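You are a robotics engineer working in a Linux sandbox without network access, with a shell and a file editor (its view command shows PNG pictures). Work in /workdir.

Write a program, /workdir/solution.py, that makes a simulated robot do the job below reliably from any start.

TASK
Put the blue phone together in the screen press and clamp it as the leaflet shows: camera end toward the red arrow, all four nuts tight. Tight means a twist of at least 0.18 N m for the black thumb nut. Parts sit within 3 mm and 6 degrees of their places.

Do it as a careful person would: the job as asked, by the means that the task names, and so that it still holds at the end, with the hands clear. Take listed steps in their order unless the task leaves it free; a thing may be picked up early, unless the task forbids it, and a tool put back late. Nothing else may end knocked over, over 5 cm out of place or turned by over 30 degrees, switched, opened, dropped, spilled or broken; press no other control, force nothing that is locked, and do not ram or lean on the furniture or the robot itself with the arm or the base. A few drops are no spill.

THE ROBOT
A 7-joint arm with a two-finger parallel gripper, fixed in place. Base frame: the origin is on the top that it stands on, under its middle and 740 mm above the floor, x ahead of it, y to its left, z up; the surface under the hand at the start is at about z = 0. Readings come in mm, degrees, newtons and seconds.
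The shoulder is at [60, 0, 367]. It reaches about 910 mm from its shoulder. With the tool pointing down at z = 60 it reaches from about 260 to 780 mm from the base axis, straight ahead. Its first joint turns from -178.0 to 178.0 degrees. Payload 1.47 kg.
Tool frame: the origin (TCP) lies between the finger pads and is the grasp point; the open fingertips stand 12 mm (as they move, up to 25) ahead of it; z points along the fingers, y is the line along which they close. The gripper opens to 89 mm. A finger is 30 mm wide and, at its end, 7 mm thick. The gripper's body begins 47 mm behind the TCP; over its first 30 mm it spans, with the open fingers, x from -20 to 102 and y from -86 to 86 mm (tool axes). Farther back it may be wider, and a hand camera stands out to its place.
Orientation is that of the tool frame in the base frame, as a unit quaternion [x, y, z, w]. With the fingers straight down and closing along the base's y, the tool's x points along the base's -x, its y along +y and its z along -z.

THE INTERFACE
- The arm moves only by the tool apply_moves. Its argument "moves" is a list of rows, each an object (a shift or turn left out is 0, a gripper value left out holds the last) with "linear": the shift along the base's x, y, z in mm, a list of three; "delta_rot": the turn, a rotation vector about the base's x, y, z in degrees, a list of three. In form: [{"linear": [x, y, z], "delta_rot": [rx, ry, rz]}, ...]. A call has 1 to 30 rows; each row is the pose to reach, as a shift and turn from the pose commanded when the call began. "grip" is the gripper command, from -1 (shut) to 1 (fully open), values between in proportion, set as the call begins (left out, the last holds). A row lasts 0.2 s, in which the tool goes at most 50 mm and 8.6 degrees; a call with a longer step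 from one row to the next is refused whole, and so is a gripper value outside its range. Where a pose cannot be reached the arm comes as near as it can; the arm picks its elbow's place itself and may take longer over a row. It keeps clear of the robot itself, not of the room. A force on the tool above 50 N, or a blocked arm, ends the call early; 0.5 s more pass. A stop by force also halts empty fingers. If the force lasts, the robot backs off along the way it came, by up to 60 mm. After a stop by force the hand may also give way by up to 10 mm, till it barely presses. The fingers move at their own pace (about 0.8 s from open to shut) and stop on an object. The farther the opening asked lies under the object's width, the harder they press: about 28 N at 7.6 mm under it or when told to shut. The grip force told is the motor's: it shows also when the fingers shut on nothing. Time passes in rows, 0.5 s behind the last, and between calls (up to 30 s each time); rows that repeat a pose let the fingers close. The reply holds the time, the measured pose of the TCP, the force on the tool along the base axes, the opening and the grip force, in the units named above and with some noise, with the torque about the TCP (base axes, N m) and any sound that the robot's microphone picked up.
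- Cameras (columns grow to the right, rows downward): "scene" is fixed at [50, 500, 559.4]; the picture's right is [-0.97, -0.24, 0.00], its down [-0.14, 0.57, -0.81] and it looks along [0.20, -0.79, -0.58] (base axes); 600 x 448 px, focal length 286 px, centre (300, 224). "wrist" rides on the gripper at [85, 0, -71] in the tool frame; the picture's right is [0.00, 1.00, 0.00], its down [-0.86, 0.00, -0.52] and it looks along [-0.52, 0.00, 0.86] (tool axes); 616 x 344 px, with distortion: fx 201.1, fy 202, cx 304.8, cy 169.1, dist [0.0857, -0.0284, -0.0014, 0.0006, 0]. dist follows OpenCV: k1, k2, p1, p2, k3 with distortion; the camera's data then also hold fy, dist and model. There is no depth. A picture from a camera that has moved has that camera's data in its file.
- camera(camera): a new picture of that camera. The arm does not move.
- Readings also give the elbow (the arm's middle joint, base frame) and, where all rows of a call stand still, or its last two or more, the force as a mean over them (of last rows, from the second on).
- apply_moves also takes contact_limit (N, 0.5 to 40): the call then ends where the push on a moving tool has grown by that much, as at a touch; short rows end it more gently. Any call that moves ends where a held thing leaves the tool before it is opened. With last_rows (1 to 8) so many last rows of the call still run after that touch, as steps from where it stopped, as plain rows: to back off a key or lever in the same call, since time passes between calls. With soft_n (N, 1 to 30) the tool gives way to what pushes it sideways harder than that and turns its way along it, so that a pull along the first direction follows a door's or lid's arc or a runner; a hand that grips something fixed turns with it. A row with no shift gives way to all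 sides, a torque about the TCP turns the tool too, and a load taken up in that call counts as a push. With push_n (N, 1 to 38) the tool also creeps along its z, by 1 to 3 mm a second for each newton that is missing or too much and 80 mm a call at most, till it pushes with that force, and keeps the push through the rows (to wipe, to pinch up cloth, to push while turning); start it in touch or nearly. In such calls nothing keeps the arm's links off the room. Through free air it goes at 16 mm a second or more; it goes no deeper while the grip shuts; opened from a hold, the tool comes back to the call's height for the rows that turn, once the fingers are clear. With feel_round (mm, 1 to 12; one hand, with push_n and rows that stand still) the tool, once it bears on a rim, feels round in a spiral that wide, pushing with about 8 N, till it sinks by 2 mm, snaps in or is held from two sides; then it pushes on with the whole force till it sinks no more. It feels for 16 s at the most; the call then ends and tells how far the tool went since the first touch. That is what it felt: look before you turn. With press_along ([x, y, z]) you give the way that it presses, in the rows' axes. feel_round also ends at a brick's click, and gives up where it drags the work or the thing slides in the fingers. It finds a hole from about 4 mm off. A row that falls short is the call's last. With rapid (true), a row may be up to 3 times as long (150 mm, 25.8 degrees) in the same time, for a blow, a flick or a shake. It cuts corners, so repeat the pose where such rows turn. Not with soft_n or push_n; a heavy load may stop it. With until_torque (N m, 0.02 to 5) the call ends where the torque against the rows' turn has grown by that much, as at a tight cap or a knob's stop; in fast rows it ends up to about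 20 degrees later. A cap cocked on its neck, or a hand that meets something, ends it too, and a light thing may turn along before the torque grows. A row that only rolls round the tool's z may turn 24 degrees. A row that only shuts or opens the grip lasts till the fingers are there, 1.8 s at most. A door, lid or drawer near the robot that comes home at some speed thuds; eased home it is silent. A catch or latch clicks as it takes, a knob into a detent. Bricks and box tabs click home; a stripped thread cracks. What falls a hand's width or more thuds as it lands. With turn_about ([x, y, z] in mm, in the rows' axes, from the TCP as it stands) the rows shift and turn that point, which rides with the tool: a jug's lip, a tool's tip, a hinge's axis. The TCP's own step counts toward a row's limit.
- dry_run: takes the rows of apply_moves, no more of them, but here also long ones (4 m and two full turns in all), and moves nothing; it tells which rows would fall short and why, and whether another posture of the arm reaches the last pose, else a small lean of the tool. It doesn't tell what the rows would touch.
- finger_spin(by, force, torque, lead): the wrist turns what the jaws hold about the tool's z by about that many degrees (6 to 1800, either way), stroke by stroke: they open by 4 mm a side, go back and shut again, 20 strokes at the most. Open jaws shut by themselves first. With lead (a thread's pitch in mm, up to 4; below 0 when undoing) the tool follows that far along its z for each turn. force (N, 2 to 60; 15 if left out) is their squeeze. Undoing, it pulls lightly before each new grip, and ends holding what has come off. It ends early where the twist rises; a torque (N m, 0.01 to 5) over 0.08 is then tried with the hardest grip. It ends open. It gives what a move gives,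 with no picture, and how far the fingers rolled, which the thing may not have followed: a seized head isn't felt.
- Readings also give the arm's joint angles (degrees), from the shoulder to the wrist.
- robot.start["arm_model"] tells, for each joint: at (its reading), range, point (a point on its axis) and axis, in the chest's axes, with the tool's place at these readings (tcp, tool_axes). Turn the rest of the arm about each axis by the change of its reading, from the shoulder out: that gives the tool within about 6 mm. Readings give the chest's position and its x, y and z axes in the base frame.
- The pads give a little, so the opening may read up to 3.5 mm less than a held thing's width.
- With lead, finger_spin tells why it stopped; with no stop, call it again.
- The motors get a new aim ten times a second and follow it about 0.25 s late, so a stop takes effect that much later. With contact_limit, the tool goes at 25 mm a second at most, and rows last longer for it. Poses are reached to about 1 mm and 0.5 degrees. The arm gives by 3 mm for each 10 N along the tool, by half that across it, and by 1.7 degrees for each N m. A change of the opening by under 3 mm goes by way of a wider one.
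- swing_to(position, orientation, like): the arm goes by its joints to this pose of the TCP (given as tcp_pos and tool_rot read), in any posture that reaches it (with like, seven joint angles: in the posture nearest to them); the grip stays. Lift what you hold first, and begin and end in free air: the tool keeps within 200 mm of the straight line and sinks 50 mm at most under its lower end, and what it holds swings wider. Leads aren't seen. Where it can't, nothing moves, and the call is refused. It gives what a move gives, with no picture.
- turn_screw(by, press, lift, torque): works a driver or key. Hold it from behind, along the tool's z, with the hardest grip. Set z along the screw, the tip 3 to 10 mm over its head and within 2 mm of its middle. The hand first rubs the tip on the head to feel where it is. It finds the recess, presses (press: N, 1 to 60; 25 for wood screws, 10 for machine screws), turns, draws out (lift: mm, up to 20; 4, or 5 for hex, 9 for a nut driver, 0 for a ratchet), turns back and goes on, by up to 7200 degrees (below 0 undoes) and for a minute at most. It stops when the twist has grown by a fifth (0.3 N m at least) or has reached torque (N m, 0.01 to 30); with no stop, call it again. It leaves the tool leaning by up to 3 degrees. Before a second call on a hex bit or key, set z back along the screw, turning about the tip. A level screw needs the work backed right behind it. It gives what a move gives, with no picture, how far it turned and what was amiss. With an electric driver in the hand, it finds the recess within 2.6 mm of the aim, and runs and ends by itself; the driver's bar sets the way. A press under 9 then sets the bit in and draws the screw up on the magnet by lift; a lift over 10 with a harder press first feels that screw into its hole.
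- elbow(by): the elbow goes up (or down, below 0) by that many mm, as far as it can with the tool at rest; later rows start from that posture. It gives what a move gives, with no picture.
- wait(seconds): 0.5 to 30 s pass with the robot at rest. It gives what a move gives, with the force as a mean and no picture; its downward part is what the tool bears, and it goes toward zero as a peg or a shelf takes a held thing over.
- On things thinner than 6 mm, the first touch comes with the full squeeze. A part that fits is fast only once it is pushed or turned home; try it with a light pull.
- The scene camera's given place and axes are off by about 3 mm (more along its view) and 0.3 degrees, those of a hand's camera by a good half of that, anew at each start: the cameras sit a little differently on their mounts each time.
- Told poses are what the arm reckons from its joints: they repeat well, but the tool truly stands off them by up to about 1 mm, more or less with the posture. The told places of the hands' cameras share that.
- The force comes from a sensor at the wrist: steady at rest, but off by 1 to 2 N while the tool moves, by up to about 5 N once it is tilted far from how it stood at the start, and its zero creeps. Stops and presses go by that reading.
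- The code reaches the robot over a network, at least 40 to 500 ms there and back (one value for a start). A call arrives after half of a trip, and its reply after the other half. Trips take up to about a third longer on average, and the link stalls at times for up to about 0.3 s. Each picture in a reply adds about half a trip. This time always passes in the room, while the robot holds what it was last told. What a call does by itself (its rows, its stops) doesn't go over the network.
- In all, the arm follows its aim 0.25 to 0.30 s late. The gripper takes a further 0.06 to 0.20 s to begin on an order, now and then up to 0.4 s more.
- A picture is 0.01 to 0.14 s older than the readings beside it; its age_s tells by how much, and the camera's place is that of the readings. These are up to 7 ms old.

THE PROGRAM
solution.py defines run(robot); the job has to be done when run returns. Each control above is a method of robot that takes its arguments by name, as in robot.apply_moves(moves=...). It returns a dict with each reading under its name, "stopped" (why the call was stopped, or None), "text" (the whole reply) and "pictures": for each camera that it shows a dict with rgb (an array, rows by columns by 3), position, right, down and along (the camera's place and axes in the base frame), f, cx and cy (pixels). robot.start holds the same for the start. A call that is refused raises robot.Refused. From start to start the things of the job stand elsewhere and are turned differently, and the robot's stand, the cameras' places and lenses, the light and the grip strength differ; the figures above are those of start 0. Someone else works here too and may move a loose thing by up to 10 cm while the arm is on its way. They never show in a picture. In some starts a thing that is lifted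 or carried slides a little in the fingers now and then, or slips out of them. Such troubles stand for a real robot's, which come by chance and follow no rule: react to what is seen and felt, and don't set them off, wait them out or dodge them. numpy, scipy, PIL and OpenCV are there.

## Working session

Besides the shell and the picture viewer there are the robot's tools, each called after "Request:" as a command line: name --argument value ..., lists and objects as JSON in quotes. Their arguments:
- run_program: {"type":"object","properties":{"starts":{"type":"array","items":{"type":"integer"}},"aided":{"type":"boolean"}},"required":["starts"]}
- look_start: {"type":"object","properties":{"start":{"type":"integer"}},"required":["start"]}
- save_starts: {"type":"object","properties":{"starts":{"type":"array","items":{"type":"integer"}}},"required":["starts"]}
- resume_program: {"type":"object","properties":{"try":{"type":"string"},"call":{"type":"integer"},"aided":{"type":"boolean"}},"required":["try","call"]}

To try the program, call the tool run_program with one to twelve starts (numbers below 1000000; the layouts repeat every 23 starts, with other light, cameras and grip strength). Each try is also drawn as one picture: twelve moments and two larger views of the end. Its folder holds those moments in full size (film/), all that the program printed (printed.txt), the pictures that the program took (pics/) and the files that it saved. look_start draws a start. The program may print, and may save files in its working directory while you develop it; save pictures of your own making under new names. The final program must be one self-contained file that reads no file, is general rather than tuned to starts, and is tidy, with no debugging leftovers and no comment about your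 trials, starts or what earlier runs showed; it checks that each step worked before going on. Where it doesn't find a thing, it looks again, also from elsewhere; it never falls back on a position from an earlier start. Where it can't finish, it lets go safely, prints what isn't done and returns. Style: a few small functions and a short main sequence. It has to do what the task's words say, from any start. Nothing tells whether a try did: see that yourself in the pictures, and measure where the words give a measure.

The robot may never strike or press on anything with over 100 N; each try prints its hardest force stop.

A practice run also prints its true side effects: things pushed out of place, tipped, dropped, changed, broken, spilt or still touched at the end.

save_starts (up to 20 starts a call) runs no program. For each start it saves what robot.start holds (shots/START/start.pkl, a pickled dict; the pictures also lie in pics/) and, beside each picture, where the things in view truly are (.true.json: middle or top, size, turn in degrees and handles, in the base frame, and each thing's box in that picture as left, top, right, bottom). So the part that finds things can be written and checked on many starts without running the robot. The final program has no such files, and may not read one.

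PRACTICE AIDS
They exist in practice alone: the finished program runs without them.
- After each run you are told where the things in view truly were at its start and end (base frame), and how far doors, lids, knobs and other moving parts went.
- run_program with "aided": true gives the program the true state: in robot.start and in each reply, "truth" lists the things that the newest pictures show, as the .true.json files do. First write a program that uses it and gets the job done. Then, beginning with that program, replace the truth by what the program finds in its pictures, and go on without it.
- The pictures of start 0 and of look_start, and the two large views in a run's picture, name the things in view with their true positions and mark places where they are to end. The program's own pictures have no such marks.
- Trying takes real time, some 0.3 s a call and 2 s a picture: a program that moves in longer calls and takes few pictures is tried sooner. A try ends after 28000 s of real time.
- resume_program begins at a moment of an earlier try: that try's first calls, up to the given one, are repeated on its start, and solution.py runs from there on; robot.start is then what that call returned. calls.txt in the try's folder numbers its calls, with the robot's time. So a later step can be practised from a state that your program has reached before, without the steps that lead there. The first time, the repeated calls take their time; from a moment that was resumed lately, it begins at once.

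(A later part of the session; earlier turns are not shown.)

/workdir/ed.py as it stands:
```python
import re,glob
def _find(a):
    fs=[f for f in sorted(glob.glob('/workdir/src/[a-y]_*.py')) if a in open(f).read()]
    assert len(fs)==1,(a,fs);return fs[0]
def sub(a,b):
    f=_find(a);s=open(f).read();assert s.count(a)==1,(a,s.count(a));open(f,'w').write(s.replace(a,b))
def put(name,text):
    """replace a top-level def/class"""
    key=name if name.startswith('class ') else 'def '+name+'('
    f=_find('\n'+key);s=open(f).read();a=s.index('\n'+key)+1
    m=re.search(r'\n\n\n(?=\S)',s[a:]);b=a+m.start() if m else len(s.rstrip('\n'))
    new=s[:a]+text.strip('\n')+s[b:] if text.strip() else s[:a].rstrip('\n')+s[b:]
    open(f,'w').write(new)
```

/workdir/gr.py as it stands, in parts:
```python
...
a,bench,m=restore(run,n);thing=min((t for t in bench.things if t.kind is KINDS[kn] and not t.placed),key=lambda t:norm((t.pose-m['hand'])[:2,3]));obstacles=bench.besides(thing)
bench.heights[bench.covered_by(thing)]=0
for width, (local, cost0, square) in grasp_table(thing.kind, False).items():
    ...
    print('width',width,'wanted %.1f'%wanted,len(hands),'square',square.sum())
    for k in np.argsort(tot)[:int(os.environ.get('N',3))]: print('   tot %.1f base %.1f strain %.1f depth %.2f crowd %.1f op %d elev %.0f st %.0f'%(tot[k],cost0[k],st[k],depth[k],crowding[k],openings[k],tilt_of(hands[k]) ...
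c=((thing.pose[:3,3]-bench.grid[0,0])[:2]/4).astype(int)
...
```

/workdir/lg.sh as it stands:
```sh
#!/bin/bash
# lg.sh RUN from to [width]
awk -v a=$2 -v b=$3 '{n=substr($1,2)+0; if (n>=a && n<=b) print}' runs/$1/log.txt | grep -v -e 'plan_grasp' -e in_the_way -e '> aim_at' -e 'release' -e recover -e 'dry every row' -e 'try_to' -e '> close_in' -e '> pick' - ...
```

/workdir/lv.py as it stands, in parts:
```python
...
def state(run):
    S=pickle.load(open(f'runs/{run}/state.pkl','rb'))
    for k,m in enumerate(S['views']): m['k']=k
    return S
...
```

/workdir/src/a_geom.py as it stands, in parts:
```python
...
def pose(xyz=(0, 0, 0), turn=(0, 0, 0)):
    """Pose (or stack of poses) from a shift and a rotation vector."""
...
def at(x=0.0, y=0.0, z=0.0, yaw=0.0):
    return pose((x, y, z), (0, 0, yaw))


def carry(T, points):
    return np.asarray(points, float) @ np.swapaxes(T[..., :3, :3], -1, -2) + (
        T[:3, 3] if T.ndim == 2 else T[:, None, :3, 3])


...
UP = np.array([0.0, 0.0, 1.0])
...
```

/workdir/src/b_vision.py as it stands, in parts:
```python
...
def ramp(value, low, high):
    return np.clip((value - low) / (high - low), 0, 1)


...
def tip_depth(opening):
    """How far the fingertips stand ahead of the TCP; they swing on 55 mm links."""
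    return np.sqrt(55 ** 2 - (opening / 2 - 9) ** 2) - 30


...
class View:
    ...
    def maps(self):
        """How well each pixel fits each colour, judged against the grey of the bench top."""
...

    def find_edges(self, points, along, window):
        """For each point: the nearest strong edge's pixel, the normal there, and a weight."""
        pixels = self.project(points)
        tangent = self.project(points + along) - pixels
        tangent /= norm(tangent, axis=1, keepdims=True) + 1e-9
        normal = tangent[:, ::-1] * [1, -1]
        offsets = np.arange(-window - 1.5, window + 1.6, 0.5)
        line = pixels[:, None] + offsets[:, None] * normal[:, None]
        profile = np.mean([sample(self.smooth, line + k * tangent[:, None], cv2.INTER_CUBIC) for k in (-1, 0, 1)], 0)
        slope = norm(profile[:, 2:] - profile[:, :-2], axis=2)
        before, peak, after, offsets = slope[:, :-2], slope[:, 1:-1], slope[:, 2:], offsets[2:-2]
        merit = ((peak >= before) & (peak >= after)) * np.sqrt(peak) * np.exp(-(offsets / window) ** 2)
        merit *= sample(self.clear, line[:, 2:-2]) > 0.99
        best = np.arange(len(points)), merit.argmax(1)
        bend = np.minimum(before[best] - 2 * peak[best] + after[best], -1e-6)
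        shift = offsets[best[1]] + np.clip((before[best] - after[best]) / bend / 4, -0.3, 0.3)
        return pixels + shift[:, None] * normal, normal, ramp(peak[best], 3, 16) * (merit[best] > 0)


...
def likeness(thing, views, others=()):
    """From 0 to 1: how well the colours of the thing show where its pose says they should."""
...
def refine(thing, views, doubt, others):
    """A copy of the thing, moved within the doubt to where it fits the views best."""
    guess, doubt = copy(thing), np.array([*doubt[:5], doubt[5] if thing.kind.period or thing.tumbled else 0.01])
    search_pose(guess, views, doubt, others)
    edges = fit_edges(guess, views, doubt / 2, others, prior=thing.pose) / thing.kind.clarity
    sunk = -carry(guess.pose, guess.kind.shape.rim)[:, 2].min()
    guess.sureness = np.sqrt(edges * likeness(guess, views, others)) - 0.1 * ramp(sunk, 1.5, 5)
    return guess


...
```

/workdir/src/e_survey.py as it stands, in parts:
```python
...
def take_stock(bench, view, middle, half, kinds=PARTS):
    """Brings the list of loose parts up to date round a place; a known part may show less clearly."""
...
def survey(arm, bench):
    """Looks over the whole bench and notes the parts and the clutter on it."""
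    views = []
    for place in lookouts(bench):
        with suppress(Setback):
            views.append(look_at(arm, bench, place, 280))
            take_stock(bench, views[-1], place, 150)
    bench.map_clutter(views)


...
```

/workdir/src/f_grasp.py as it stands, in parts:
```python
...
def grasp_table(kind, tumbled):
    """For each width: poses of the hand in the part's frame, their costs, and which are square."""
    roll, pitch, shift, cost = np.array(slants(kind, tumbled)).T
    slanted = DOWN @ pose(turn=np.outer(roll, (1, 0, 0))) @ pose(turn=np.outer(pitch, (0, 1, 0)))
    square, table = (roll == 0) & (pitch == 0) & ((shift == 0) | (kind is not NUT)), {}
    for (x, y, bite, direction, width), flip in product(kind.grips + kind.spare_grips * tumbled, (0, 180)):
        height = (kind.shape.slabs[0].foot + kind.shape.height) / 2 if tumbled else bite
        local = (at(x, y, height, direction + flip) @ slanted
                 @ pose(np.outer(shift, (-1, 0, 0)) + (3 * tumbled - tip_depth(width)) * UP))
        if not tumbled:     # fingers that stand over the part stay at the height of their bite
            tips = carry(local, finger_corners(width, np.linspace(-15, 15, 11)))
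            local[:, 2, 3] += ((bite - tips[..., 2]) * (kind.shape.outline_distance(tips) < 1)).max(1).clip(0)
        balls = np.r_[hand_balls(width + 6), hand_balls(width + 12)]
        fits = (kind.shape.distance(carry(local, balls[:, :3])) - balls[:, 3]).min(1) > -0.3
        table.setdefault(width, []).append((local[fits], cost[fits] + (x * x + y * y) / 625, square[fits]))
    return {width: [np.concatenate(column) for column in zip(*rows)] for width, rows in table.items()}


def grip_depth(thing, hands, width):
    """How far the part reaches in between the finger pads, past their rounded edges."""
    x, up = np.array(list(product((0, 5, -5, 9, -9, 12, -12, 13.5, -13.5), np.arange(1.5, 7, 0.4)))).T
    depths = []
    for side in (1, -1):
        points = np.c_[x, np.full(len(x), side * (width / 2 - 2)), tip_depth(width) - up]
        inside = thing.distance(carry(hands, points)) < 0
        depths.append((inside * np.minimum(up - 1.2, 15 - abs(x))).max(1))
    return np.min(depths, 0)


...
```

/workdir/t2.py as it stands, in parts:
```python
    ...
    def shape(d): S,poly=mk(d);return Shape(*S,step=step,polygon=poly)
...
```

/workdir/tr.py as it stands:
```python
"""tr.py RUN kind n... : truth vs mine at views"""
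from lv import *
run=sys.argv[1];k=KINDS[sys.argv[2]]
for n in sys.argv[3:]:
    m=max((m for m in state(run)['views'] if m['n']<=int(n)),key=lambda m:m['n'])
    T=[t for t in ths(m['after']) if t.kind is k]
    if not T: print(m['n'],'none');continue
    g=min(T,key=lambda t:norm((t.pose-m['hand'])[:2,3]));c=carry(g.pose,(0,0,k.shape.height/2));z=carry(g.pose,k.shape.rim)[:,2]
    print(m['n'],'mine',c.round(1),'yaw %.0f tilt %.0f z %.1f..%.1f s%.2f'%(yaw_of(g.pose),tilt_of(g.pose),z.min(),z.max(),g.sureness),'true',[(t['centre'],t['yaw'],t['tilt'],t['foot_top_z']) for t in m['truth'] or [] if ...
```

```bash
cd /workdir && python3 - <<'EOF'
from lv import *
last=None
for m in state('024_start97')['views']:
    for t in m['truth'] or []:
        if 'main board' in t['name'] and t['centre']!=last: print(m['n'],t['centre'],t['yaw'],t['tilt'],t['foot_top_z']);last=t['centre']
EOF
grep -n "find_attitude\|> search_near" runs/024_start97/log.txt | cut -c1-90 | head -60; SC=1.25 C=2 python3 lv.py 024_start97 340 355 358 373
```

```text
4 [779.0, -222.0, 10.0] -37.0 17 [0.0, 20.0]
355 [729.0, -171.0, 70.0] -10.0 14 [60.0, 80.0]
358 [479.0, 2.0, 149.0] -2.0 13 [139.0, 159.0]
361 [387.0, -88.0, 149.0] -50.0 11 [141.0, 158.0]
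364 [526.0, -176.0, 149.0] -20.0 13 [139.0, 159.0]
367 [398.0, 105.0, 98.0] 16.0 14 [88.0, 108.0]
370 [345.0, 68.0, 100.0] -33.0 5 [94.0, 105.0]
373 [423.0, -3.0, 98.0] -1.0 13 [88.0, 107.0]
376 [651.0, 1.0, 148.0] 0.0 14 [138.0, 158.0]
379 [553.0, -143.0, 149.0] -20.0 14 [139.0, 159.0]
382 [737.0, -171.0, 150.0] -13.0 15 [139.0, 160.0]
385 [537.0, -28.0, 141.0] -6.0 13 [131.0, 151.0]
388 [418.0, -51.0, 142.0] -13.0 14 [133.0, 152.0]
391 [505.0, -145.0, 142.0] -11.0 15 [131.0, 153.0]
394 [406.0, -30.0, 7.0] 102.0 168 [-1.0, 15.0]
598:[355] > search_near   main board [ 491.1 -148.3    0. ] 
611:[373] > find_attitude main board [434.1  10.7  32. ] [  ] [press(491.4,-152.2,0.0 y-45
612:[373] < find_attitude board(423.1,6.5,32.1 y97.9 t15.0)s0.09 cpu 4.5
614:[373] > search_near   main board [ 693.8 -156.5    0. ] 
627:[391] > find_attitude main board [ 534.8 -129.5   77. ] [  ] [press(491.4,-152.2,0.0 y
628:[391] < find_attitude board(520.9,-136.4,72.9 y-133.8 t9.1)s0.17 cpu 4.7
630:[391] > search_near   main board [ 278.4 -145.    -0. ] 
644:[410] > find_attitude main board [404.4 -31.   12. ] [  ] [press(491.4,-152.2,0.0 y-45
645:[410] < find_attitude board(406.3,-29.1,6.8 y101.7 t12.9)s0.25 cpu 3.9
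647:[410] > search_near   main board [473.6  68.9  -0. ] 
661:[429] > find_attitude main board [404.6 -30.1   7. ] [  ] [press(491.4,-152.2,0.0 y-45
662:[429] < find_attitude board(406.4,-29.5,7.7 y102.4 t13.6)s0.24 cpu 3.2
669:[438] > find_attitude main board [431.6  -3.1  32. ] [  ] [press(491.4,-152.2,0.0 y-45
670:[438] < find_attitude board(426.6,-14.7,24.3 y133.3 t54.6)s0.13 cpu 2.8
672:[438] > search_near   main board [ 481.9 -381.7    0. ] 
681:[448] > search_near   main board [700.7  68.4  -0. ] 
691:[459] > search_near   main board [ 269.7 -367.8    0. ] 
699:[468] > search_near   main board [ 708.7 -372.9    0. ] 
708:[478] > search_near   main board [258.4  71.6  -0. ] 
731:[505] > find_attitude main board [417.4 -30.4   7. ] [  ] [press(491.4,-152.2,0.0 y-45
732:[505] < find_attitude board(406.2,-29.4,6.0 y101.1 t11.8)s0.23 cpu 4.3
740:[515] > find_attitude main board [381.4 -18.4  27. ] [  ] [press(491.4,-152.2,0.0 y-45
741:[515] < find_attitude board(375.0,-23.9,13.1 y-112.5 t18.5)s0.25 cpu 4.0
743:[515] > search_near   main board [479.1 283.3  -0. ] 
751:[524] > search_near   main board [ 505.5 -589.8    0.1] 
862:[635] > search_near   main board [  52.9 -166.3   -0. ] 
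871:[645] > search_near   main board [ 946.  -151.3    0. ] 
880:[655] > search_near   main board [164.5 -55.3  -0. ] 
```

View /workdir/tmp/a.png

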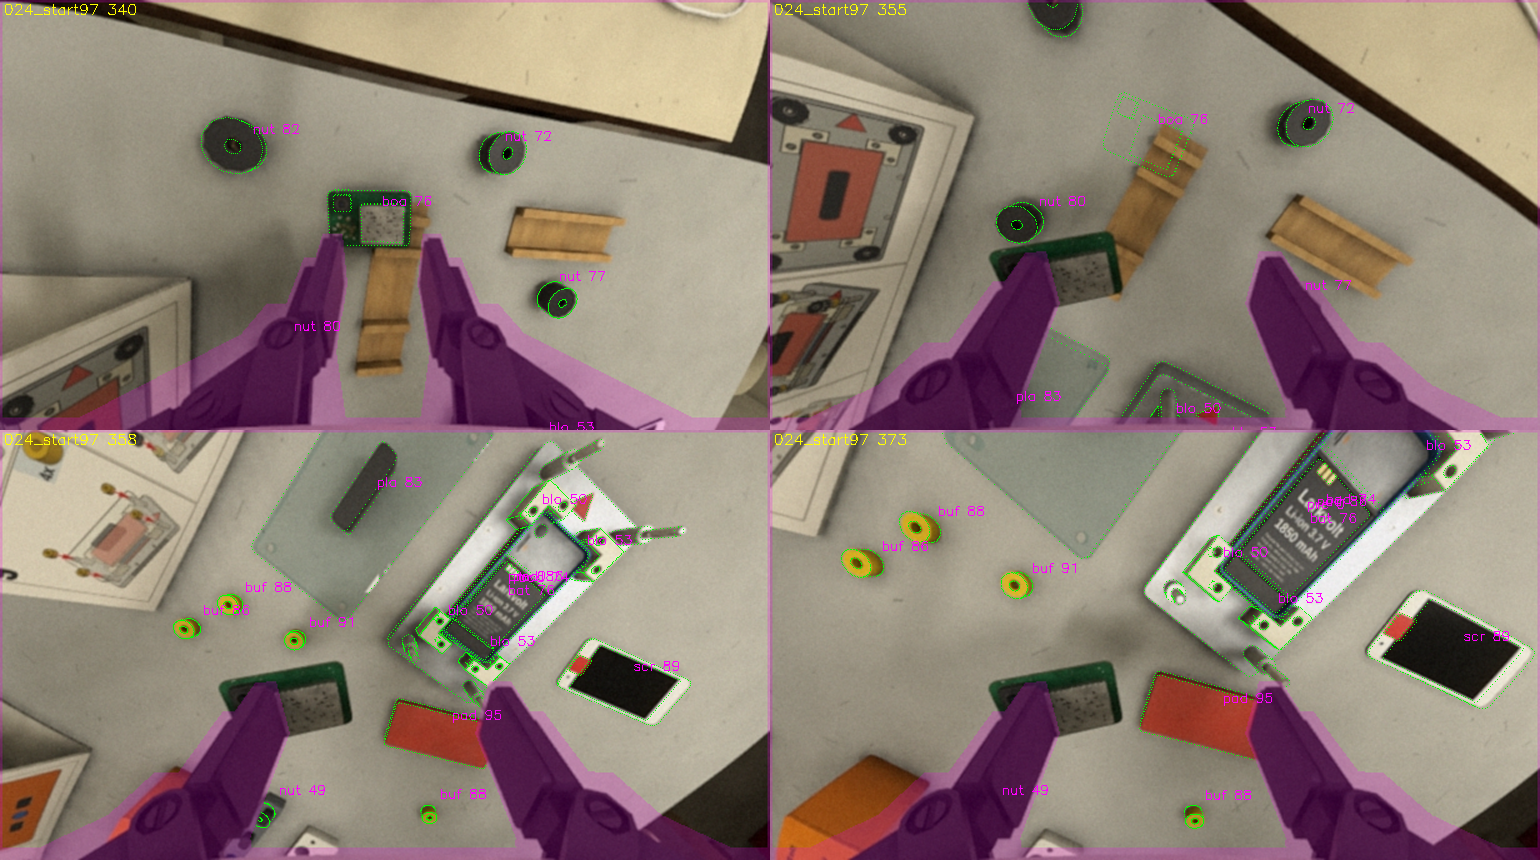

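```bash
cd /workdir && cat > e2.py <<'EOF'
from ed import *
sub('''            take_stock(bench, views[-1], place, 150)
''','''            take_stock(bench, views[-1], place, 150)
            views[-1].keep_only("bare")
''')
sub('''    def find_edges(self, points, along, window):''','''    def keep_only(self, name):
        """Frees the memory of all but one of the maps."""
        self.maps, self.rgb, self.smooth = {name: self.maps[name]}, None, None

    def find_edges(self, points, along, window):''')
sub('''        local = (at(x, y, height, direction + flip) @ slanted
                 @ pose(np.outer(shift, (-1, 0, 0)) + (3 * tumbled - tip_depth(width)) * UP))
''','''        deeper = np.where(tumbled, 3, width / 2 * np.sin(np.radians(abs(roll))))
        local = at(x, y, height, direction + flip) @ slanted @ pose(np.c_[-shift, 0 * shift, deeper - tip_depth(width)])
''')
sub('''np.arange(1.5, 7, 0.4)))).T''','''np.geomspace(1.5, 18, 22)))).T''')
sub('''    return np.min(depths, 0)''','''    return np.min(depths, 0).clip(0, 5.5)''')
sub('''    sunk = -carry(guess.pose, guess.kind.shape.rim)[:, 2].min()
    guess.sureness = np.sqrt(edges * likeness(guess, views, others)) - 0.1 * ramp(sunk, 1.5, 5)
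''','''    sunk = -carry(guess.pose, guess.kind.shape.rim)[:, 2].min(initial=0)
    guess.sureness = np.sqrt(edges * likeness(guess, views, others)) - 0.1 * ramp(sunk, 1.5, 5)
    guess.pose = at(z=sunk) @ guess.pose
''')
EOF
python3 e2.py; sed -i 's/^bench.heights\[/thing.pose=at(z=-carry(thing.pose,thing.kind.shape.rim)[:,2].min(initial=0))@thing.pose\nbench.heights[/; s/hands\[k\]\[:3,3\].round(),/hands[k][:3,3].round(),(inv(thing.pose)@hands[k])[:2,2].round(2),/' gr.py; python3 gr.py 024_start94 417 screen; N=5 python3 gr.py 024_start100 424 screen; N=4 python3 gr.py 024_start97 340 board; grep -h "> pick   board" runs/02*/log.txt -H | sed -E 's/.log.txt//; s/hand=//' | cut -c6-175
```

```text
width 57 wanted 2.2 1500 square 70
   tot 7.1 base 0.0 strain 0.0 depth 0.42 crowd 0.0 op 69 elev 90 st 541 [   6. -606.   21.] [-0. -0.] yaw 24
   tot 7.1 base 0.0 strain 0.0 depth 0.42 crowd 0.0 op 69 elev 90 st 541 [   6. -606.   21.] [-0.  0.] yaw -156
   tot 7.2 base 0.2 strain 0.0 depth 0.42 crowd 0.0 op 69 elev 90 st 539 [  10. -604.   21.] [-0. -0.] yaw 24
width 57 wanted 2.2 1130 square 66
   tot 12.1 base 7.9 strain 0.0 depth 0.83 crowd 2.6 op 69 elev 89 st 580 [ 666. -222.   22.] [ 0.   -0.24] yaw 47
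   tot 12.1 base 7.9 strain 0.0 depth 0.83 crowd 2.6 op 69 elev 89 st 580 [ 666. -222.   22.] [-0.   -0.24] yaw -133
   tot 12.7 base 8.5 strain 0.0 depth 0.83 crowd 2.6 op 69 elev 89 st 581 [ 668. -219.   22.] [ 0.   -0.24] yaw 47
   tot 12.7 base 8.5 strain 0.0 depth 0.83 crowd 2.6 op 69 elev 89 st 581 [ 668. -219.   22.] [-0.   -0.24] yaw -133
   tot 13.5 base 7.2 strain 0.0 depth 0.68 crowd 2.6 op 69 elev 89 st 577 [ 661. -228.   22.] [-0.   -0.24] yaw -133
width 24 wanted 1.5 48 square 0
   tot 114.3 base 4.8 strain 0.9 depth 0.00 crowd 0.6 op 36 elev 81 st 642 [ 770. -226.   44.] [0.11 0.41] yaw 55
   tot 114.3 base 4.8 strain 0.9 depth 0.00 crowd 0.6 op 36 elev 81 st 642 [ 770. -226.   44.] [0.11 0.41] yaw -125
   tot 114.6 base 6.0 strain 0.2 depth 0.00 crowd 0.3 op 36 elev 70 st 635 [ 773. -222.   42.] [0.1  0.59] yaw 57
   tot 114.6 base 6.0 strain 0.2 depth 0.00 crowd 0.3 op 36 elev 70 st 635 [ 773. -222.   42.] [0.1  0.59] yaw -123
width 26 wanted 1.5 106 square 0
   tot 4.4 base 2.3 strain 0.1 depth 0.80 crowd 0.0 op 38 elev 65 st 633 [ 772. -217.   39.] [ 0.34 -0.  ] yaw -31
   tot 6.7 base 4.7 strain 0.0 depth 0.80 crowd 0.0 op 38 elev 44 st 567 [ 763. -210.   39.] [0.69 0.  ] yaw -22
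   tot 7.1 base 2.7 strain 0.0 depth 0.62 crowd 0.0 op 38 elev 62 st 619 [ 771. -216.   39.] [ 0.41 -0.  ] yaw -30
   tot 7.1 base 5.1 strain 0.0 depth 0.80 crowd 0.0 op 38 elev 40 st 560 [ 762. -209.   39.] [0.74 0.  ] yaw -20
width 51 wanted 1.9 74 square 0
   tot 110.3 base 2.0 strain 0.3 depth 0.00 crowd 0.0 op 63 elev 65 st 636 [ 775. -214.   34.] [ 0.34 -0.  ] yaw -31
   tot 110.4 base 2.4 strain 0.0 depth 0.00 crowd 0.0 op 63 elev 62 st 623 [ 774. -213.   34.] [ 0.41 -0.  ] yaw -30
   tot 110.4 base 2.4 strain 0.0 depth 0.00 crowd 0.0 op 63 elev 62 st 629 [ 780. -216.   34.] [ 0.41 -0.  ] yaw -30
   tot 110.5 base 2.4 strain 0.1 depth 0.00 crowd 0.0 op 63 elev 62 st 633 [ 784. -219.   34.] [ 0.41 -0.  ] yaw -30
width 36 wanted 1.9 50 square 0
   tot 10.5 base 5.9 strain 0.7 depth 1.21 crowd 3.9 op 48 elev 70 st 640 [ 778. -218.   31.] [0.1  0.59] yaw -123
   tot 10.5 base 5.9 strain 0.7 depth 1.21 crowd 3.9 op 48 elev 70 st 640 [ 778. -218.   31.] [0.1  0.59] yaw 57
   tot 11.7 base 7.1 strain 0.4 depth 1.44 crowd 4.2 op 48 elev 58 st 637 [ 775. -223.   31.] [0.08 0.74] yaw 58
   tot 11.7 base 7.1 strain 0.4 depth 1.44 crowd 4.2 op 48 elev 58 st 637 [ 775. -223.   31.] [0.08 0.74] yaw -122
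020_start0:[404] > pick   board(768.3,-261.8,4.3 y-54.5 t15.8)s0.87 {(764.5,-256.3,26.0 y-54.3 t163.8) width=51 opening=63 direct=False cost=8.24} 
020_start0:[424] > pick   board(529.3,-364.0,0.1 y-89.6 t0.0)s0.85 {(521.3,-362.1,27.0 y0.4 t180.0) width=24 opening=36 direct=True cost=0.11} 
020_start11:[509] > pick   board(427.6,-601.8,0.3 y-78.3 t0.0)s0.76 {(419.4,-601.4,27.2 y11.7 t180.0) width=24 opening=36 direct=True cost=0.11} 
020_start2:[628] > pick   board(345.9,-660.8,7.5 y-88.5 t16.2)s0.83 {(346.2,-656.3,37.4 y-85.1 t159.9) width=26 opening=38 direct=False cost=6.71} 
020_start2:[647] > pick   board(57.6,-407.4,-0.1 y-161.6 t0.0)s0.82 {(73.1,-393.9,26.8 y-161.6 t180.0) width=26 opening=38 direct=True cost=0.94} 
020_start5:[461] > pick   board(778.2,-222.1,6.7 y-37.2 t16.1)s0.78 {(774.8,-222.2,30.3 y56.9 t159.3) width=36 opening=48 direct=False cost=13.13} 
020_start5:[477] > pick   board(778.4,-221.7,6.8 y-37.1 t16.6)s0.76 {(774.9,-221.5,30.4 y-122.8 t159.6) width=36 opening=48 direct=False cost=13.03} 
020_start5:[517] > pick   board(778.2,-221.8,7.3 y-37.0 t15.9)s0.76 {(771.8,-222.0,30.4 y58.5 t165.5) width=36 opening=48 direct=False cost=16.01} 
020_start5:[533] > pick   board(778.3,-222.0,7.3 y-36.9 t17.1)s0.76 {(769.0,-231.3,30.9 y59.0 t148.6) width=36 opening=48 direct=False cost=16.38} 
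020_start5:[549] > pick   board(778.2,-221.8,6.9 y-37.1 t16.6)s0.80 {(774.8,-221.7,30.5 y-122.8 t159.7) width=36 opening=48 direct=False cost=17.67} 
020_start5:[571] > pick   board(778.2,-221.9,7.3 y-36.9 t16.9)s0.77 {(772.1,-221.8,30.2 y-121.4 t165.9) width=36 opening=48 direct=False cost=18.24} 
020_start5:[587] > pick   board(778.5,-221.7,7.4 y-36.9 t17.1)s0.77 {(769.2,-230.9,30.9 y59.0 t148.6) width=36 opening=48 direct=False cost=19.39} 
020_start5:[633] > pick   board(778.3,-221.9,7.5 y-37.1 t16.7)s0.76 {(772.5,-222.3,29.8 y58.3 t166.9) width=36 opening=48 direct=False cost=20.16} 
020_start5:[649] > pick   board(778.3,-221.7,7.3 y-37.0 t16.8)s0.77 {(771.9,-221.5,30.4 y-121.3 t165.2) width=36 opening=48 direct=False cost=21.52} 
020_start5:[665] > pick   board(778.4,-222.0,7.1 y-36.8 t17.7)s0.77 {(769.3,-231.1,30.9 y59.1 t149.2) width=36 opening=48 direct=False cost=23.21} 
020_start5:[701] > pick   board(778.1,-222.2,6.2 y-36.8 t17.1)s0.83 {(774.9,-221.9,30.1 y57.4 t160.2) width=36 opening=48 direct=False cost=25.42} 
020_start5:[717] > pick   board(778.3,-221.5,7.2 y-37.0 t16.7)s0.77 {(771.9,-221.3,30.4 y-121.4 t165.4) width=36 opening=48 direct=False cost=25.04} 
020_start5:[728] > pick   board(778.2,-222.0,6.1 y-36.7 t16.8)s0.83 {(768.9,-231.4,30.9 y59.1 t148.3) width=36 opening=48 direct=False cost=27.57} 
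020_start7:[320] > pick   board(713.3,-175.5,4.6 y-25.3 t16.7)s0.85 {(714.7,-176.0,25.5 y-25.3 t175.2) width=51 opening=63 direct=False cost=6.63} 
020_start7:[338] > pick   board(496.9,-345.2,-0.4 y21.0 t0.0)s0.82 {(497.9,-353.4,26.5 y-69.0 t180.0) width=24 opening=36 direct=True cost=0.11} 
022_start2:[160] > pick   board(346.0,-660.7,7.2 y-89.0 t16.1)s0.83 {(352.4,-661.0,32.0 y-179.2 t168.0) width=36 opening=48 direct=False cost=8.70} 
022_start5:[136] > pick   board(778.6,-221.8,7.4 y-36.8 t17.9)s0.77 {(773.2,-215.6,38.9 y-30.4 t153.7) width=26 opening=38 direct=False cost=10.62} 
022_start7:[138] > pick   board(713.2,-175.7,4.5 y-25.2 t16.3)s0.83 {(714.3,-176.2,25.5 y-25.2 t175.7) width=51 opening=63 direct=False cost=6.20} 
023_start13:[419] > pick   board(721.3,-243.1,5.7 y-55.5 t16.1)s0.79 {(727.1,-251.2,27.5 y-55.3 t176.0) width=51 opening=63 direct=False cost=7.10} 
023_start13:[458] > pick   board(435.4,-347.7,0.0 y-108.4 t0.0)s0.77 {(428.4,-343.2,26.9 y-18.4 t180.0) width=24 opening=36 direct=True cost=0.11} 
023_start15:[430] > pick   board(692.4,391.3,6.5 y-10.5 t15.4)s0.87 {(679.7,394.1,38.1 y-2.4 t146.8) width=26 opening=38 direct=False cost=11.04} 
023_start15:[457] > pick   board(659.8,82.9,0.1 y-42.5 t0.0)s0.84 {(653.0,78.3,27.0 y47.5 t180.0) width=24 opening=36 direct=True cost=0.11} 
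023_start16:[339] > pick   board(749.6,-217.5,7.4 y-41.0 t21.6)s0.80 {(747.1,-214.4,28.3 y-41.0 t158.4) width=51 opening=63 direct=False cost=5.16} 
023_start16:[358] > pick   board(519.7,-356.0,-0.1 y47.7 t0.0)s0.75 {(524.3,-362.8,26.8 y-42.3 t180.0) width=24 opening=36 direct=True cost=0.11} 
023_start17:[504] > pick   board(321.5,-639.3,9.3 y-95.1 t0.5)s0.79 {(314.8,-627.6,36.2 y-95.1 t179.5) width=26 opening=38 direct=True cost=0.30} 
023_start6:[327] > pick   board(710.1,-155.6,7.1 y-54.3 t15.9)s0.88 {(702.6,-145.9,34.7 y-54.3 t164.1) width=26 opening=38 direct=True cost=0.30} 
023_start9:[691] > pick   board(316.5,-659.9,8.6 y-85.1 t0.4)s0.75 {(307.8,-649.5,35.5 y-85.1 t179.6) width=26 opening=38 direct=True cost=1.48} 
024_start100:[366] > pick   board(613.2,-85.7,8.3 y-14.3 t0.4)s0.77 {(600.5,-90.6,35.2 y-14.3 t179.6) width=26 opening=38 direct=True cost=0.30} 
024_start100:[388] > pick   board(480.1,-276.5,-0.2 y42.0 t0.0)s0.83 {(484.0,-283.8,26.7 y-48.0 t180.0) width=24 opening=36 direct=True cost=0.11} 
024_start102:[359] > pick   board(697.9,-116.9,0.6 y-39.0 t3.7)s0.73 {(695.3,-117.9,27.8 y-128.9 t176.3) width=24 opening=36 direct=True cost=0.40} 
024_start104:[400] > pick   board(693.7,-207.9,5.5 y-42.1 t14.7)s0.85 {(682.5,-217.4,29.5 y47.8 t165.3) width=24 opening=36 direct=True cost=0.11} 
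024_start93:[321] > pick   board(308.6,-632.5,7.7 y-107.5 t19.5)s0.81 {(305.7,-634.6,31.5 y-107.9 t156.6) width=51 opening=63 direct=False cost=5.52} 
024_start93:[339] > pick   board(93.1,-564.2,-0.2 y-22.4 t0.0)s0.84 {(88.2,-570.8,26.7 y-112.4 t180.0) width=24 opening=36 direct=True cost=0.11} 
024_start94:[369] > pick   board(345.6,-660.6,6.7 y-88.9 t15.7)s0.89 {(345.7,-656.5,37.2 y-85.6 t160.8) width=26 opening=38 direct=False cost=9.43} 
024_start94:[388] > pick   board(-51.9,-488.3,-0.2 y-33.0 t0.0)s0.90 {(-57.9,-493.9,26.8 y-123.0 t180.0) width=24 opening=36 direct=True cost=0.11} 
024_start97:[340] > pick   board(777.9,-222.9,6.6 y-37.4 t16.7)s0.77 {(772.3,-217.3,38.2 y-31.4 t154.6) width=26 opening=38 direct=False cost=10.58} 
024_start99:[360] > pick   board(713.1,-176.9,5.2 y-25.5 t16.6)s0.84 {(714.5,-177.2,26.1 y-25.3 t175.4) width=51 opening=63 direct=False cost=6.20} 
024_start99:[379] > pick   board(477.0,-331.3,-0.0 y28.4 t0.0)s0.88 {(479.0,-339.3,26.9 y-61.6 t180.0) width=24 opening=36 direct=True cost=0.11} 
```

```bash
cd /workdir && for r in 93:723:nut 99:550:buffer 99:731:nut 104:233:block; do IFS=: read s n k <<< $r; echo == $r; ./lg.sh 024_start$s $((n-5)) $n 150 | grep -v -e elbow -e look | tail -5; python3 tr.py 024_start$s $k $n $((n+5)); done; ./lg.sh 024_start100 366 372 230 | grep -e dry -e close_in; grep -h -B1 "50 N\|51 N" runs/024_start99/log.txt runs/024_start102/log.txt runs/023_start13/log.txt | grep -v "stops so far: . *, the hardest at 50 N$" | grep -i "stop" | grep -v "changed by as much\|torque asked" | head -8 | cut -c1-260
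```

```text
== 93:723:nut
[720] mv 2 {'cl': 6} 2244.2 [414.1,-685.9,51.9] F [-1.2,-0.8,-0.3] op 32.4 0.1 j57 28 -84 
[721] < close_in {hand=(436.0,-699.2,28.8 y-30.0 t132.0) width=26 opening=33 direct=False cost=11.37} nut(447.9,-706.0,-0.1 y-0.0 t0.0)s0.81
[722] mv 12 {'cl': 4} 2249.6 [433.9,-698.2,31.4] F [-1.3,-0.9,-0.4] op 32.8 0.1 j57 26 -81 row 12: touch
[723] mv 2 {} 2251.1 [413.5,-684.9,52.0] F [-1.0,-0.8,-0.3] op 32.8 0.1 j57 28 -84 
[723] ! pick Setback('the fingers missed the thumb nut')
721 mine [ 447.9 -706.     6.9] yaw -0 tilt 0 z -0.1..13.9 s0.81 true [([448.0, -707.0, 7.0], 81.0, 0, [0.0, 14.0])]
727 mine [ 447.5 -706.3    6.9] yaw 0 tilt 0 z -0.1..13.9 s0.87 true [([448.0, -707.0, 7.0], 81.0, 0, [0.0, 14.0])]
== 99:550:buffer
[547] mv 1 {'cl': 6} 1133.0 [600.1,54.6,61.3] F [0.2,0.3,-0.1] op 29.5 0.1 j57 -20 63 
[548] < close_in {hand=(599.5,54.5,26.0 y-45.0 t180.0) width=18 opening=30 direct=True cost=0.00} buffer(599.5,54.5,-0.6 y0.0 t0.0)s0.89
[549] mv 12 {'cl': 4} 1138.0 [600.2,54.3,31.7] F [0.2,0.5,-0.6] op 29.5 0.1 j57 -20 64 row 12: touch
[550] mv 2 {} 1139.2 [599.4,54.4,60.6] F [0.4,0.1,-0.1] op 29.5 0.0 j57 -19 63 
[550] ! pick Setback('the fingers missed the buffer')
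548 mine [599.5  54.5   3.9] yaw 0 tilt 0 z -0.6..8.4 s0.89 true [([600.0, 55.0, 5.0], 119.0, 0, [0.0, 9.0])]
554 mine [600.   54.5   4.4] yaw 0 tilt 0 z -0.1..8.9 s0.95 true [([600.0, 55.0, 5.0], 119.0, 0, [0.0, 9.0])]
== 99:731:nut
[727] mv 1 {'cl': 6} 1718.6 [592.8,-67.9,62.4] F [0.0,0.2,-1.0] op 37.9 0.1 j57 -51 25 
[729] < close_in {hand=(592.5,-68.0,27.8 y0.0 t180.0) width=26 opening=38 direct=True cost=0.00} nut(592.5,-68.0,-0.1 y0.0 t0.0)s0.82
[730] mv 12 {'cl': 4} 1723.9 [593.1,-68.7,33.4] F [-0.1,0.1,-0.3] op 37.9 0.0 j57 -41 19  row 12: touch
[731] mv 2 {} 1725.2 [591.8,-68.4,62.5] F [0.4,-0.6,-0.6] op 37.9 0.0 j57 -39 18 
[731] ! pick Setback('the fingers missed the thumb nut')
729 mine [592.5 -68.    6.9] yaw 0 tilt 0 z -0.1..13.9 s0.82 true [([593.0, -67.0, 7.0], -19.0, 0, [0.0, 14.0])]
736 mine [592.5 -67.7   6.9] yaw 0 tilt 0 z -0.1..13.9 s0.87 true [([593.0, -67.0, 7.0], -19.0, 0, [0.0, 14.0])]
== 104:233:block
[229] mv 1 {'cl': 6} 515.4 [357.8,302.5,65.7] F [1.0,0.0,0.1] op 35.1 0.0 j57 -33 74 
[231] < close_in {hand=(357.8,301.5,30.2 y-4.3 t180.0) width=28 opening=35 direct=True cost=1.90} block(363.8,301.0,-0.5 y-94.3 t0.0)s0.89
[232] mv 11 {'cl': 4} 521.5 [358.4,302.1,36.4] F [0.7,0.6,-0.1] op 35.1 0.0 j57 -27 70 row 11: touch
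[233] mv 2 {} 522.9 [356.6,300.6,65.3] F [0.5,0.3,0.4] op 35.1 0.1 j57 -23 67 
[233] ! pick Setback('the fingers missed the corner block')
231 mine [363.8 301.   10.5] yaw -94 tilt 0 z -0.5..21.5 s0.89 true [([364.0, 301.0, 11.0], -94.0, 0, [0.0, 22.0])]
238 mine [364.2 301.3  10.9] yaw -94 tilt 0 z -0.1..21.9 s0.85 true [([364.0, 301.0, 11.0], -94.0, 0, [0.0, 22.0])]
[366] < close_in {hand=(600.5,-90.6,35.2 y-14.3 t179.6) width=26 opening=38 direct=True cost=0.30} board(613.2,-85.7,8.3 y-14.3 t0.4)s0.77
[710]     finger_spin 0 {'by': 1800, 'lead': 1.0, 'torque': 0.25} 1622.7 [331.2, -49.7, 81.6] F [-0.7, 1.1, 2.8] op 25.2 28.1 j57 31 147 el 652.7  stops so far: 1, the hardest at 50 N; stopped: the force on the tool passed its limit at 50 N (the readings are
[712]     finger_spin 0 {'by': 1800, 'lead': 1.0, 'torque': 0.25} 1684.9 [334.6, -49.7, 73.1] F [0.0, 0.2, -0.7] op 38.4 0.1 j57 39 170 el 648.0  stops so far: 1, the hardest at 50 N; fingers rolled: 940.0; strokes: 6
[752]     finger_spin 0 {'by': 1800, 'lead': 1.0, 'torque': 0.25} 1824.9 [453.1, -170.9, 87.8] F [0.2, 0.3, -0.9] op 38.4 0.1 j57 -39 175 el 608.0  stops so far: 1, the hardest at 50 N; fingers rolled: 1040.0; strokes: 7
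[753]     finger_spin 0 {'by': 1800, 'lead': 1.0, 'torque': 0.25} 1885.8 [453.1, -171.1, 86.6] F [-0.1, 0.3, -0.9] op 38.4 0.1 j57 -38 175 el 605.9  stops so far: 1, the hardest at 50 N; fingers rolled: 900.0; strokes: 6
[754]     finger_spin 0 {'by': 1800, 'lead': 1.0, 'torque': 0.25} 1920.0 [452.9, -170.9, 86.9] F [-0.1, -0.1, -0.7] op 38.4 0.1 j57 -68 19 el 537.9  stops so far: 1, the hardest at 50 N; fingers rolled: 231.0; strokes: 4; stopped: the twist at the wrist rose t
[828]     finger_spin 0 {'by': 1800, 'lead': 1.0, 'torque': 0.25} 2116.2 [388.5, 6.5, 85.6] F [-0.4, 0.2, -0.2] op 38.4 0.0 j57 37 173 el 641.9  stops so far: 1, the hardest at 50 N; fingers rolled: 1100.0; strokes: 7
[829]     finger_spin 0 {'by': 1800, 'lead': 1.0, 'torque': 0.25} 2177.0 [387.1, 6.8, 83.5] F [0.0, 0.7, -0.4] op 38.4 0.2 j57 35 176 el 641.9  stops so far: 1, the hardest at 50 N; fingers rolled: 900.0; strokes: 6
[830]     finger_spin 0 {'by': 1800, 'lead': 1.0, 'torque': 0.25} 2210.7 [387.8, 6.5, 82.7] F [0.0, 0.6, -0.7] op 38.4 0.1 j57 14 71 el 646.3  stops so far: 1, the hardest at 50 N; fingers rolled: 132.0; strokes: 4; stopped: the twist at the wrist rose to 
```

```bash
cd /workdir && wc -l src/* && cat src/c_arm.py
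```

```text
  325 src/a_geom.py
  407 src/b_vision.py
  140 src/c_arm.py
  220 src/d_plan.py
  113 src/e_survey.py
  195 src/f_grasp.py
  343 src/g_handle.py
   81 src/z_hooks.py
 1824 total


# ---------------------------------------------------------------- the arm

class Setback(Exception):
    """A step did not work out; it may be tried again after a fresh look."""


class Lost(Setback):
    """A part is not where it was thought to be."""

    def __init__(self, thing, what):
        super().__init__(f"the {thing.kind.name} {what}")
        self.thing = thing


def to_polar(hand):
    """Radius and azimuth about the first joint, height, roll of the wrist, and two angles of lean."""
    x, y, _ = hand[:3, 3] - SHOULDER
    azimuth = np.degrees(np.arctan2(y, x))
    turn = Rotation.from_matrix((at(yaw=-azimuth) @ hand @ DOWN)[:3, :3])
    return np.r_[np.hypot(x, y), azimuth, hand[2, 3], turn.as_euler("zyx", degrees=True)]


def from_polar(polar):
    polar = np.asarray(polar, float)
    turn = Rotation.from_euler("zyx", polar[..., 3:], degrees=True).as_rotvec(degrees=True)
    return pose(SHOULDER * [1, 1, 0], polar[..., 1:2] * UP) @ pose(polar[..., :3] * [1, 0, 1], turn) @ DOWN


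def line(start, goal, step):
    """Poses along the straight way, at most one step apart."""
    change = between(start, goal)
    count = int(max(norm(change[:3]) / step, norm(change[3:]) / 7)) + 1
    return nudge(start, np.linspace(0, 1, count + 1)[1:, None] * change)


def arc(start, goal, step):
    """Poses along the way round the first joint, which keeps the wrist within its range."""
    a, b = to_polar(start), to_polar(goal)
    change = b - a
    length = norm(change[:3] * [1, np.radians(max(a[0], b[0])), 1])
    turn = abs(change[1] + change[3]) + norm(change[4:]) + 0.7 * abs(change[1])
    return from_polar(np.linspace(a, b, int(max(length, 5 * turn) / step) + 2)[1:])


def wrist_of(hands):
    """Where the arm's wrist lies for these poses of the hand."""
    axis = hands[..., :3, 2]
    flange = hands[..., :3, 3] - 247 * axis
    back = np.cross(axis, np.cross(SHOULDER - flange, axis))
    return flange + 76 * back / norm(back, axis=-1, keepdims=True)


def stretch(hands):
    return norm(wrist_of(hands) - SHOULDER, axis=-1)


def wrist_roll(hands):
    """About how far the last joint stands from the middle of its range; a sideways lean adds to it."""
    out, camera_side, axis = (v[:, 0] + 1j * v[:, 1] for v in (wrist_of(hands) - SHOULDER, hands[..., 0], hands[..., 2]))
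    roll = np.angle(camera_side / out, deg=True)
    return np.maximum(abs(roll), abs(roll + 100 * (axis * abs(out) / out).imag))


def in_reach(hands):
    """Whether the arm is long enough, its last joint within range, and the hand clear of its column."""
    corners = carry(hands, [(0, 0, -247), (0, 30, -70), (0, -30, -70), (70, 0, -83)]) - SHOULDER
    return ((stretch(hands) > 112) & (stretch(hands) < 644) & (wrist_roll(hands) < 160)
            & (norm(corners[..., :2], axis=2) > 125).all(1))


class Arm:
    """The robot's controls in terms of poses."""

    def __init__(self, robot):
        self.robot = robot
        self.load = self.hold = None    # the part held, and its pose in the hand
        self.note(robot.start)
        self.mount = inv(self.hand) @ camera_pose(robot.start["pictures"]["wrist"])

    def note(self, reply, way=()):
        """Takes in the readings after a move along that way."""
        self.hand = pose(reply["tcp_pos"], Rotation.from_quat(reply["tool_rot"]).as_rotvec(degrees=True))
        self.opening, self.force, self.stopped = reply["opening"], np.array(reply["wrist_force"]), reply["stopped"]
        self.elbow, self.joints = np.array(reply["elbow"]), reply["joint angles"]
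        self.arrived = not (len(way) == 0 or self.stopped or "commanded pose" in reply["text"]
                            or norm(between(self.hand, way[-1])) > 4)
        self.aim = way[-1] if self.arrived else self.hand
        if self.load:
            self.load.pose = self.hand @ self.hold
            if reply["finger_force"] < 3 or "left" in (self.stopped or ""):
                thing, self.load = self.load, None
                if len(way):    # a slip shows some rows after it began
                    thing.pose = way[max(0, unlike(np.array(way), self.hand).argmin() - 3)] @ self.hold
                self.set_fingers(self.opening)
                raise Lost(thing, "slipped out of the fingers")

    def rows(self, poses):
        changes = np.array([between(self.aim, goal) for goal in poses])
        for last, turn in zip(changes[:, 3:], changes[1:, 3:]):
            if norm(turn - last) > 180:     # the way goes on beyond half a turn
                turn *= 1 - 360 / norm(turn)
        return [{"linear": change[:3], "delta_rot": change[3:]} for change in changes.tolist()]

    def can_follow(self, poses):
        return self.robot.dry_run(moves=self.rows(poses))["text"].startswith("every row is in reach")

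    def follow(self, poses, **options):
        """Goes through the poses; returns whether it got to the end."""
        for k in range(0, len(poses), 30):
            part = poses[k:k + 30]
            self.note(self.robot.apply_moves(moves=self.rows(part), **options), part)
            if not self.arrived:
                return False
        return True

    def move(self, goal, step=20, **options):
        return self.follow(line(self.aim, goal, step), **options)

    def settle(self, goal, within=(0.35, 0.35, 0.35)):
        """Goes to a pose nearby, and again until the hand reads close to it along each of its axes."""
        for _ in range(6):
            if (abs(carry(inv(goal), self.hand[:3, 3])) < within).all():
                return
            self.follow([goal @ at(z=-1.5), goal])

    def lift_elbow(self):
        """Brings the elbow back up when it has wandered to one side."""
        sideways = np.cross(UP, wrist_of(self.hand) - SHOULDER)
        if abs((self.elbow - SHOULDER) @ sideways) > 70 * norm(sideways):
            with suppress(self.robot.Refused):
                self.note(self.robot.elbow(by=200), [self.aim])

    def set_fingers(self, opening):
        self.follow([self.aim] * 3, grip=float(np.clip(opening / 44.5 - 1, -1, 1)))

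    def look(self):
        picture = self.robot.camera(camera="wrist")["pictures"]["wrist"]
        return View(picture, self.hand, self.mount, self.opening)
```

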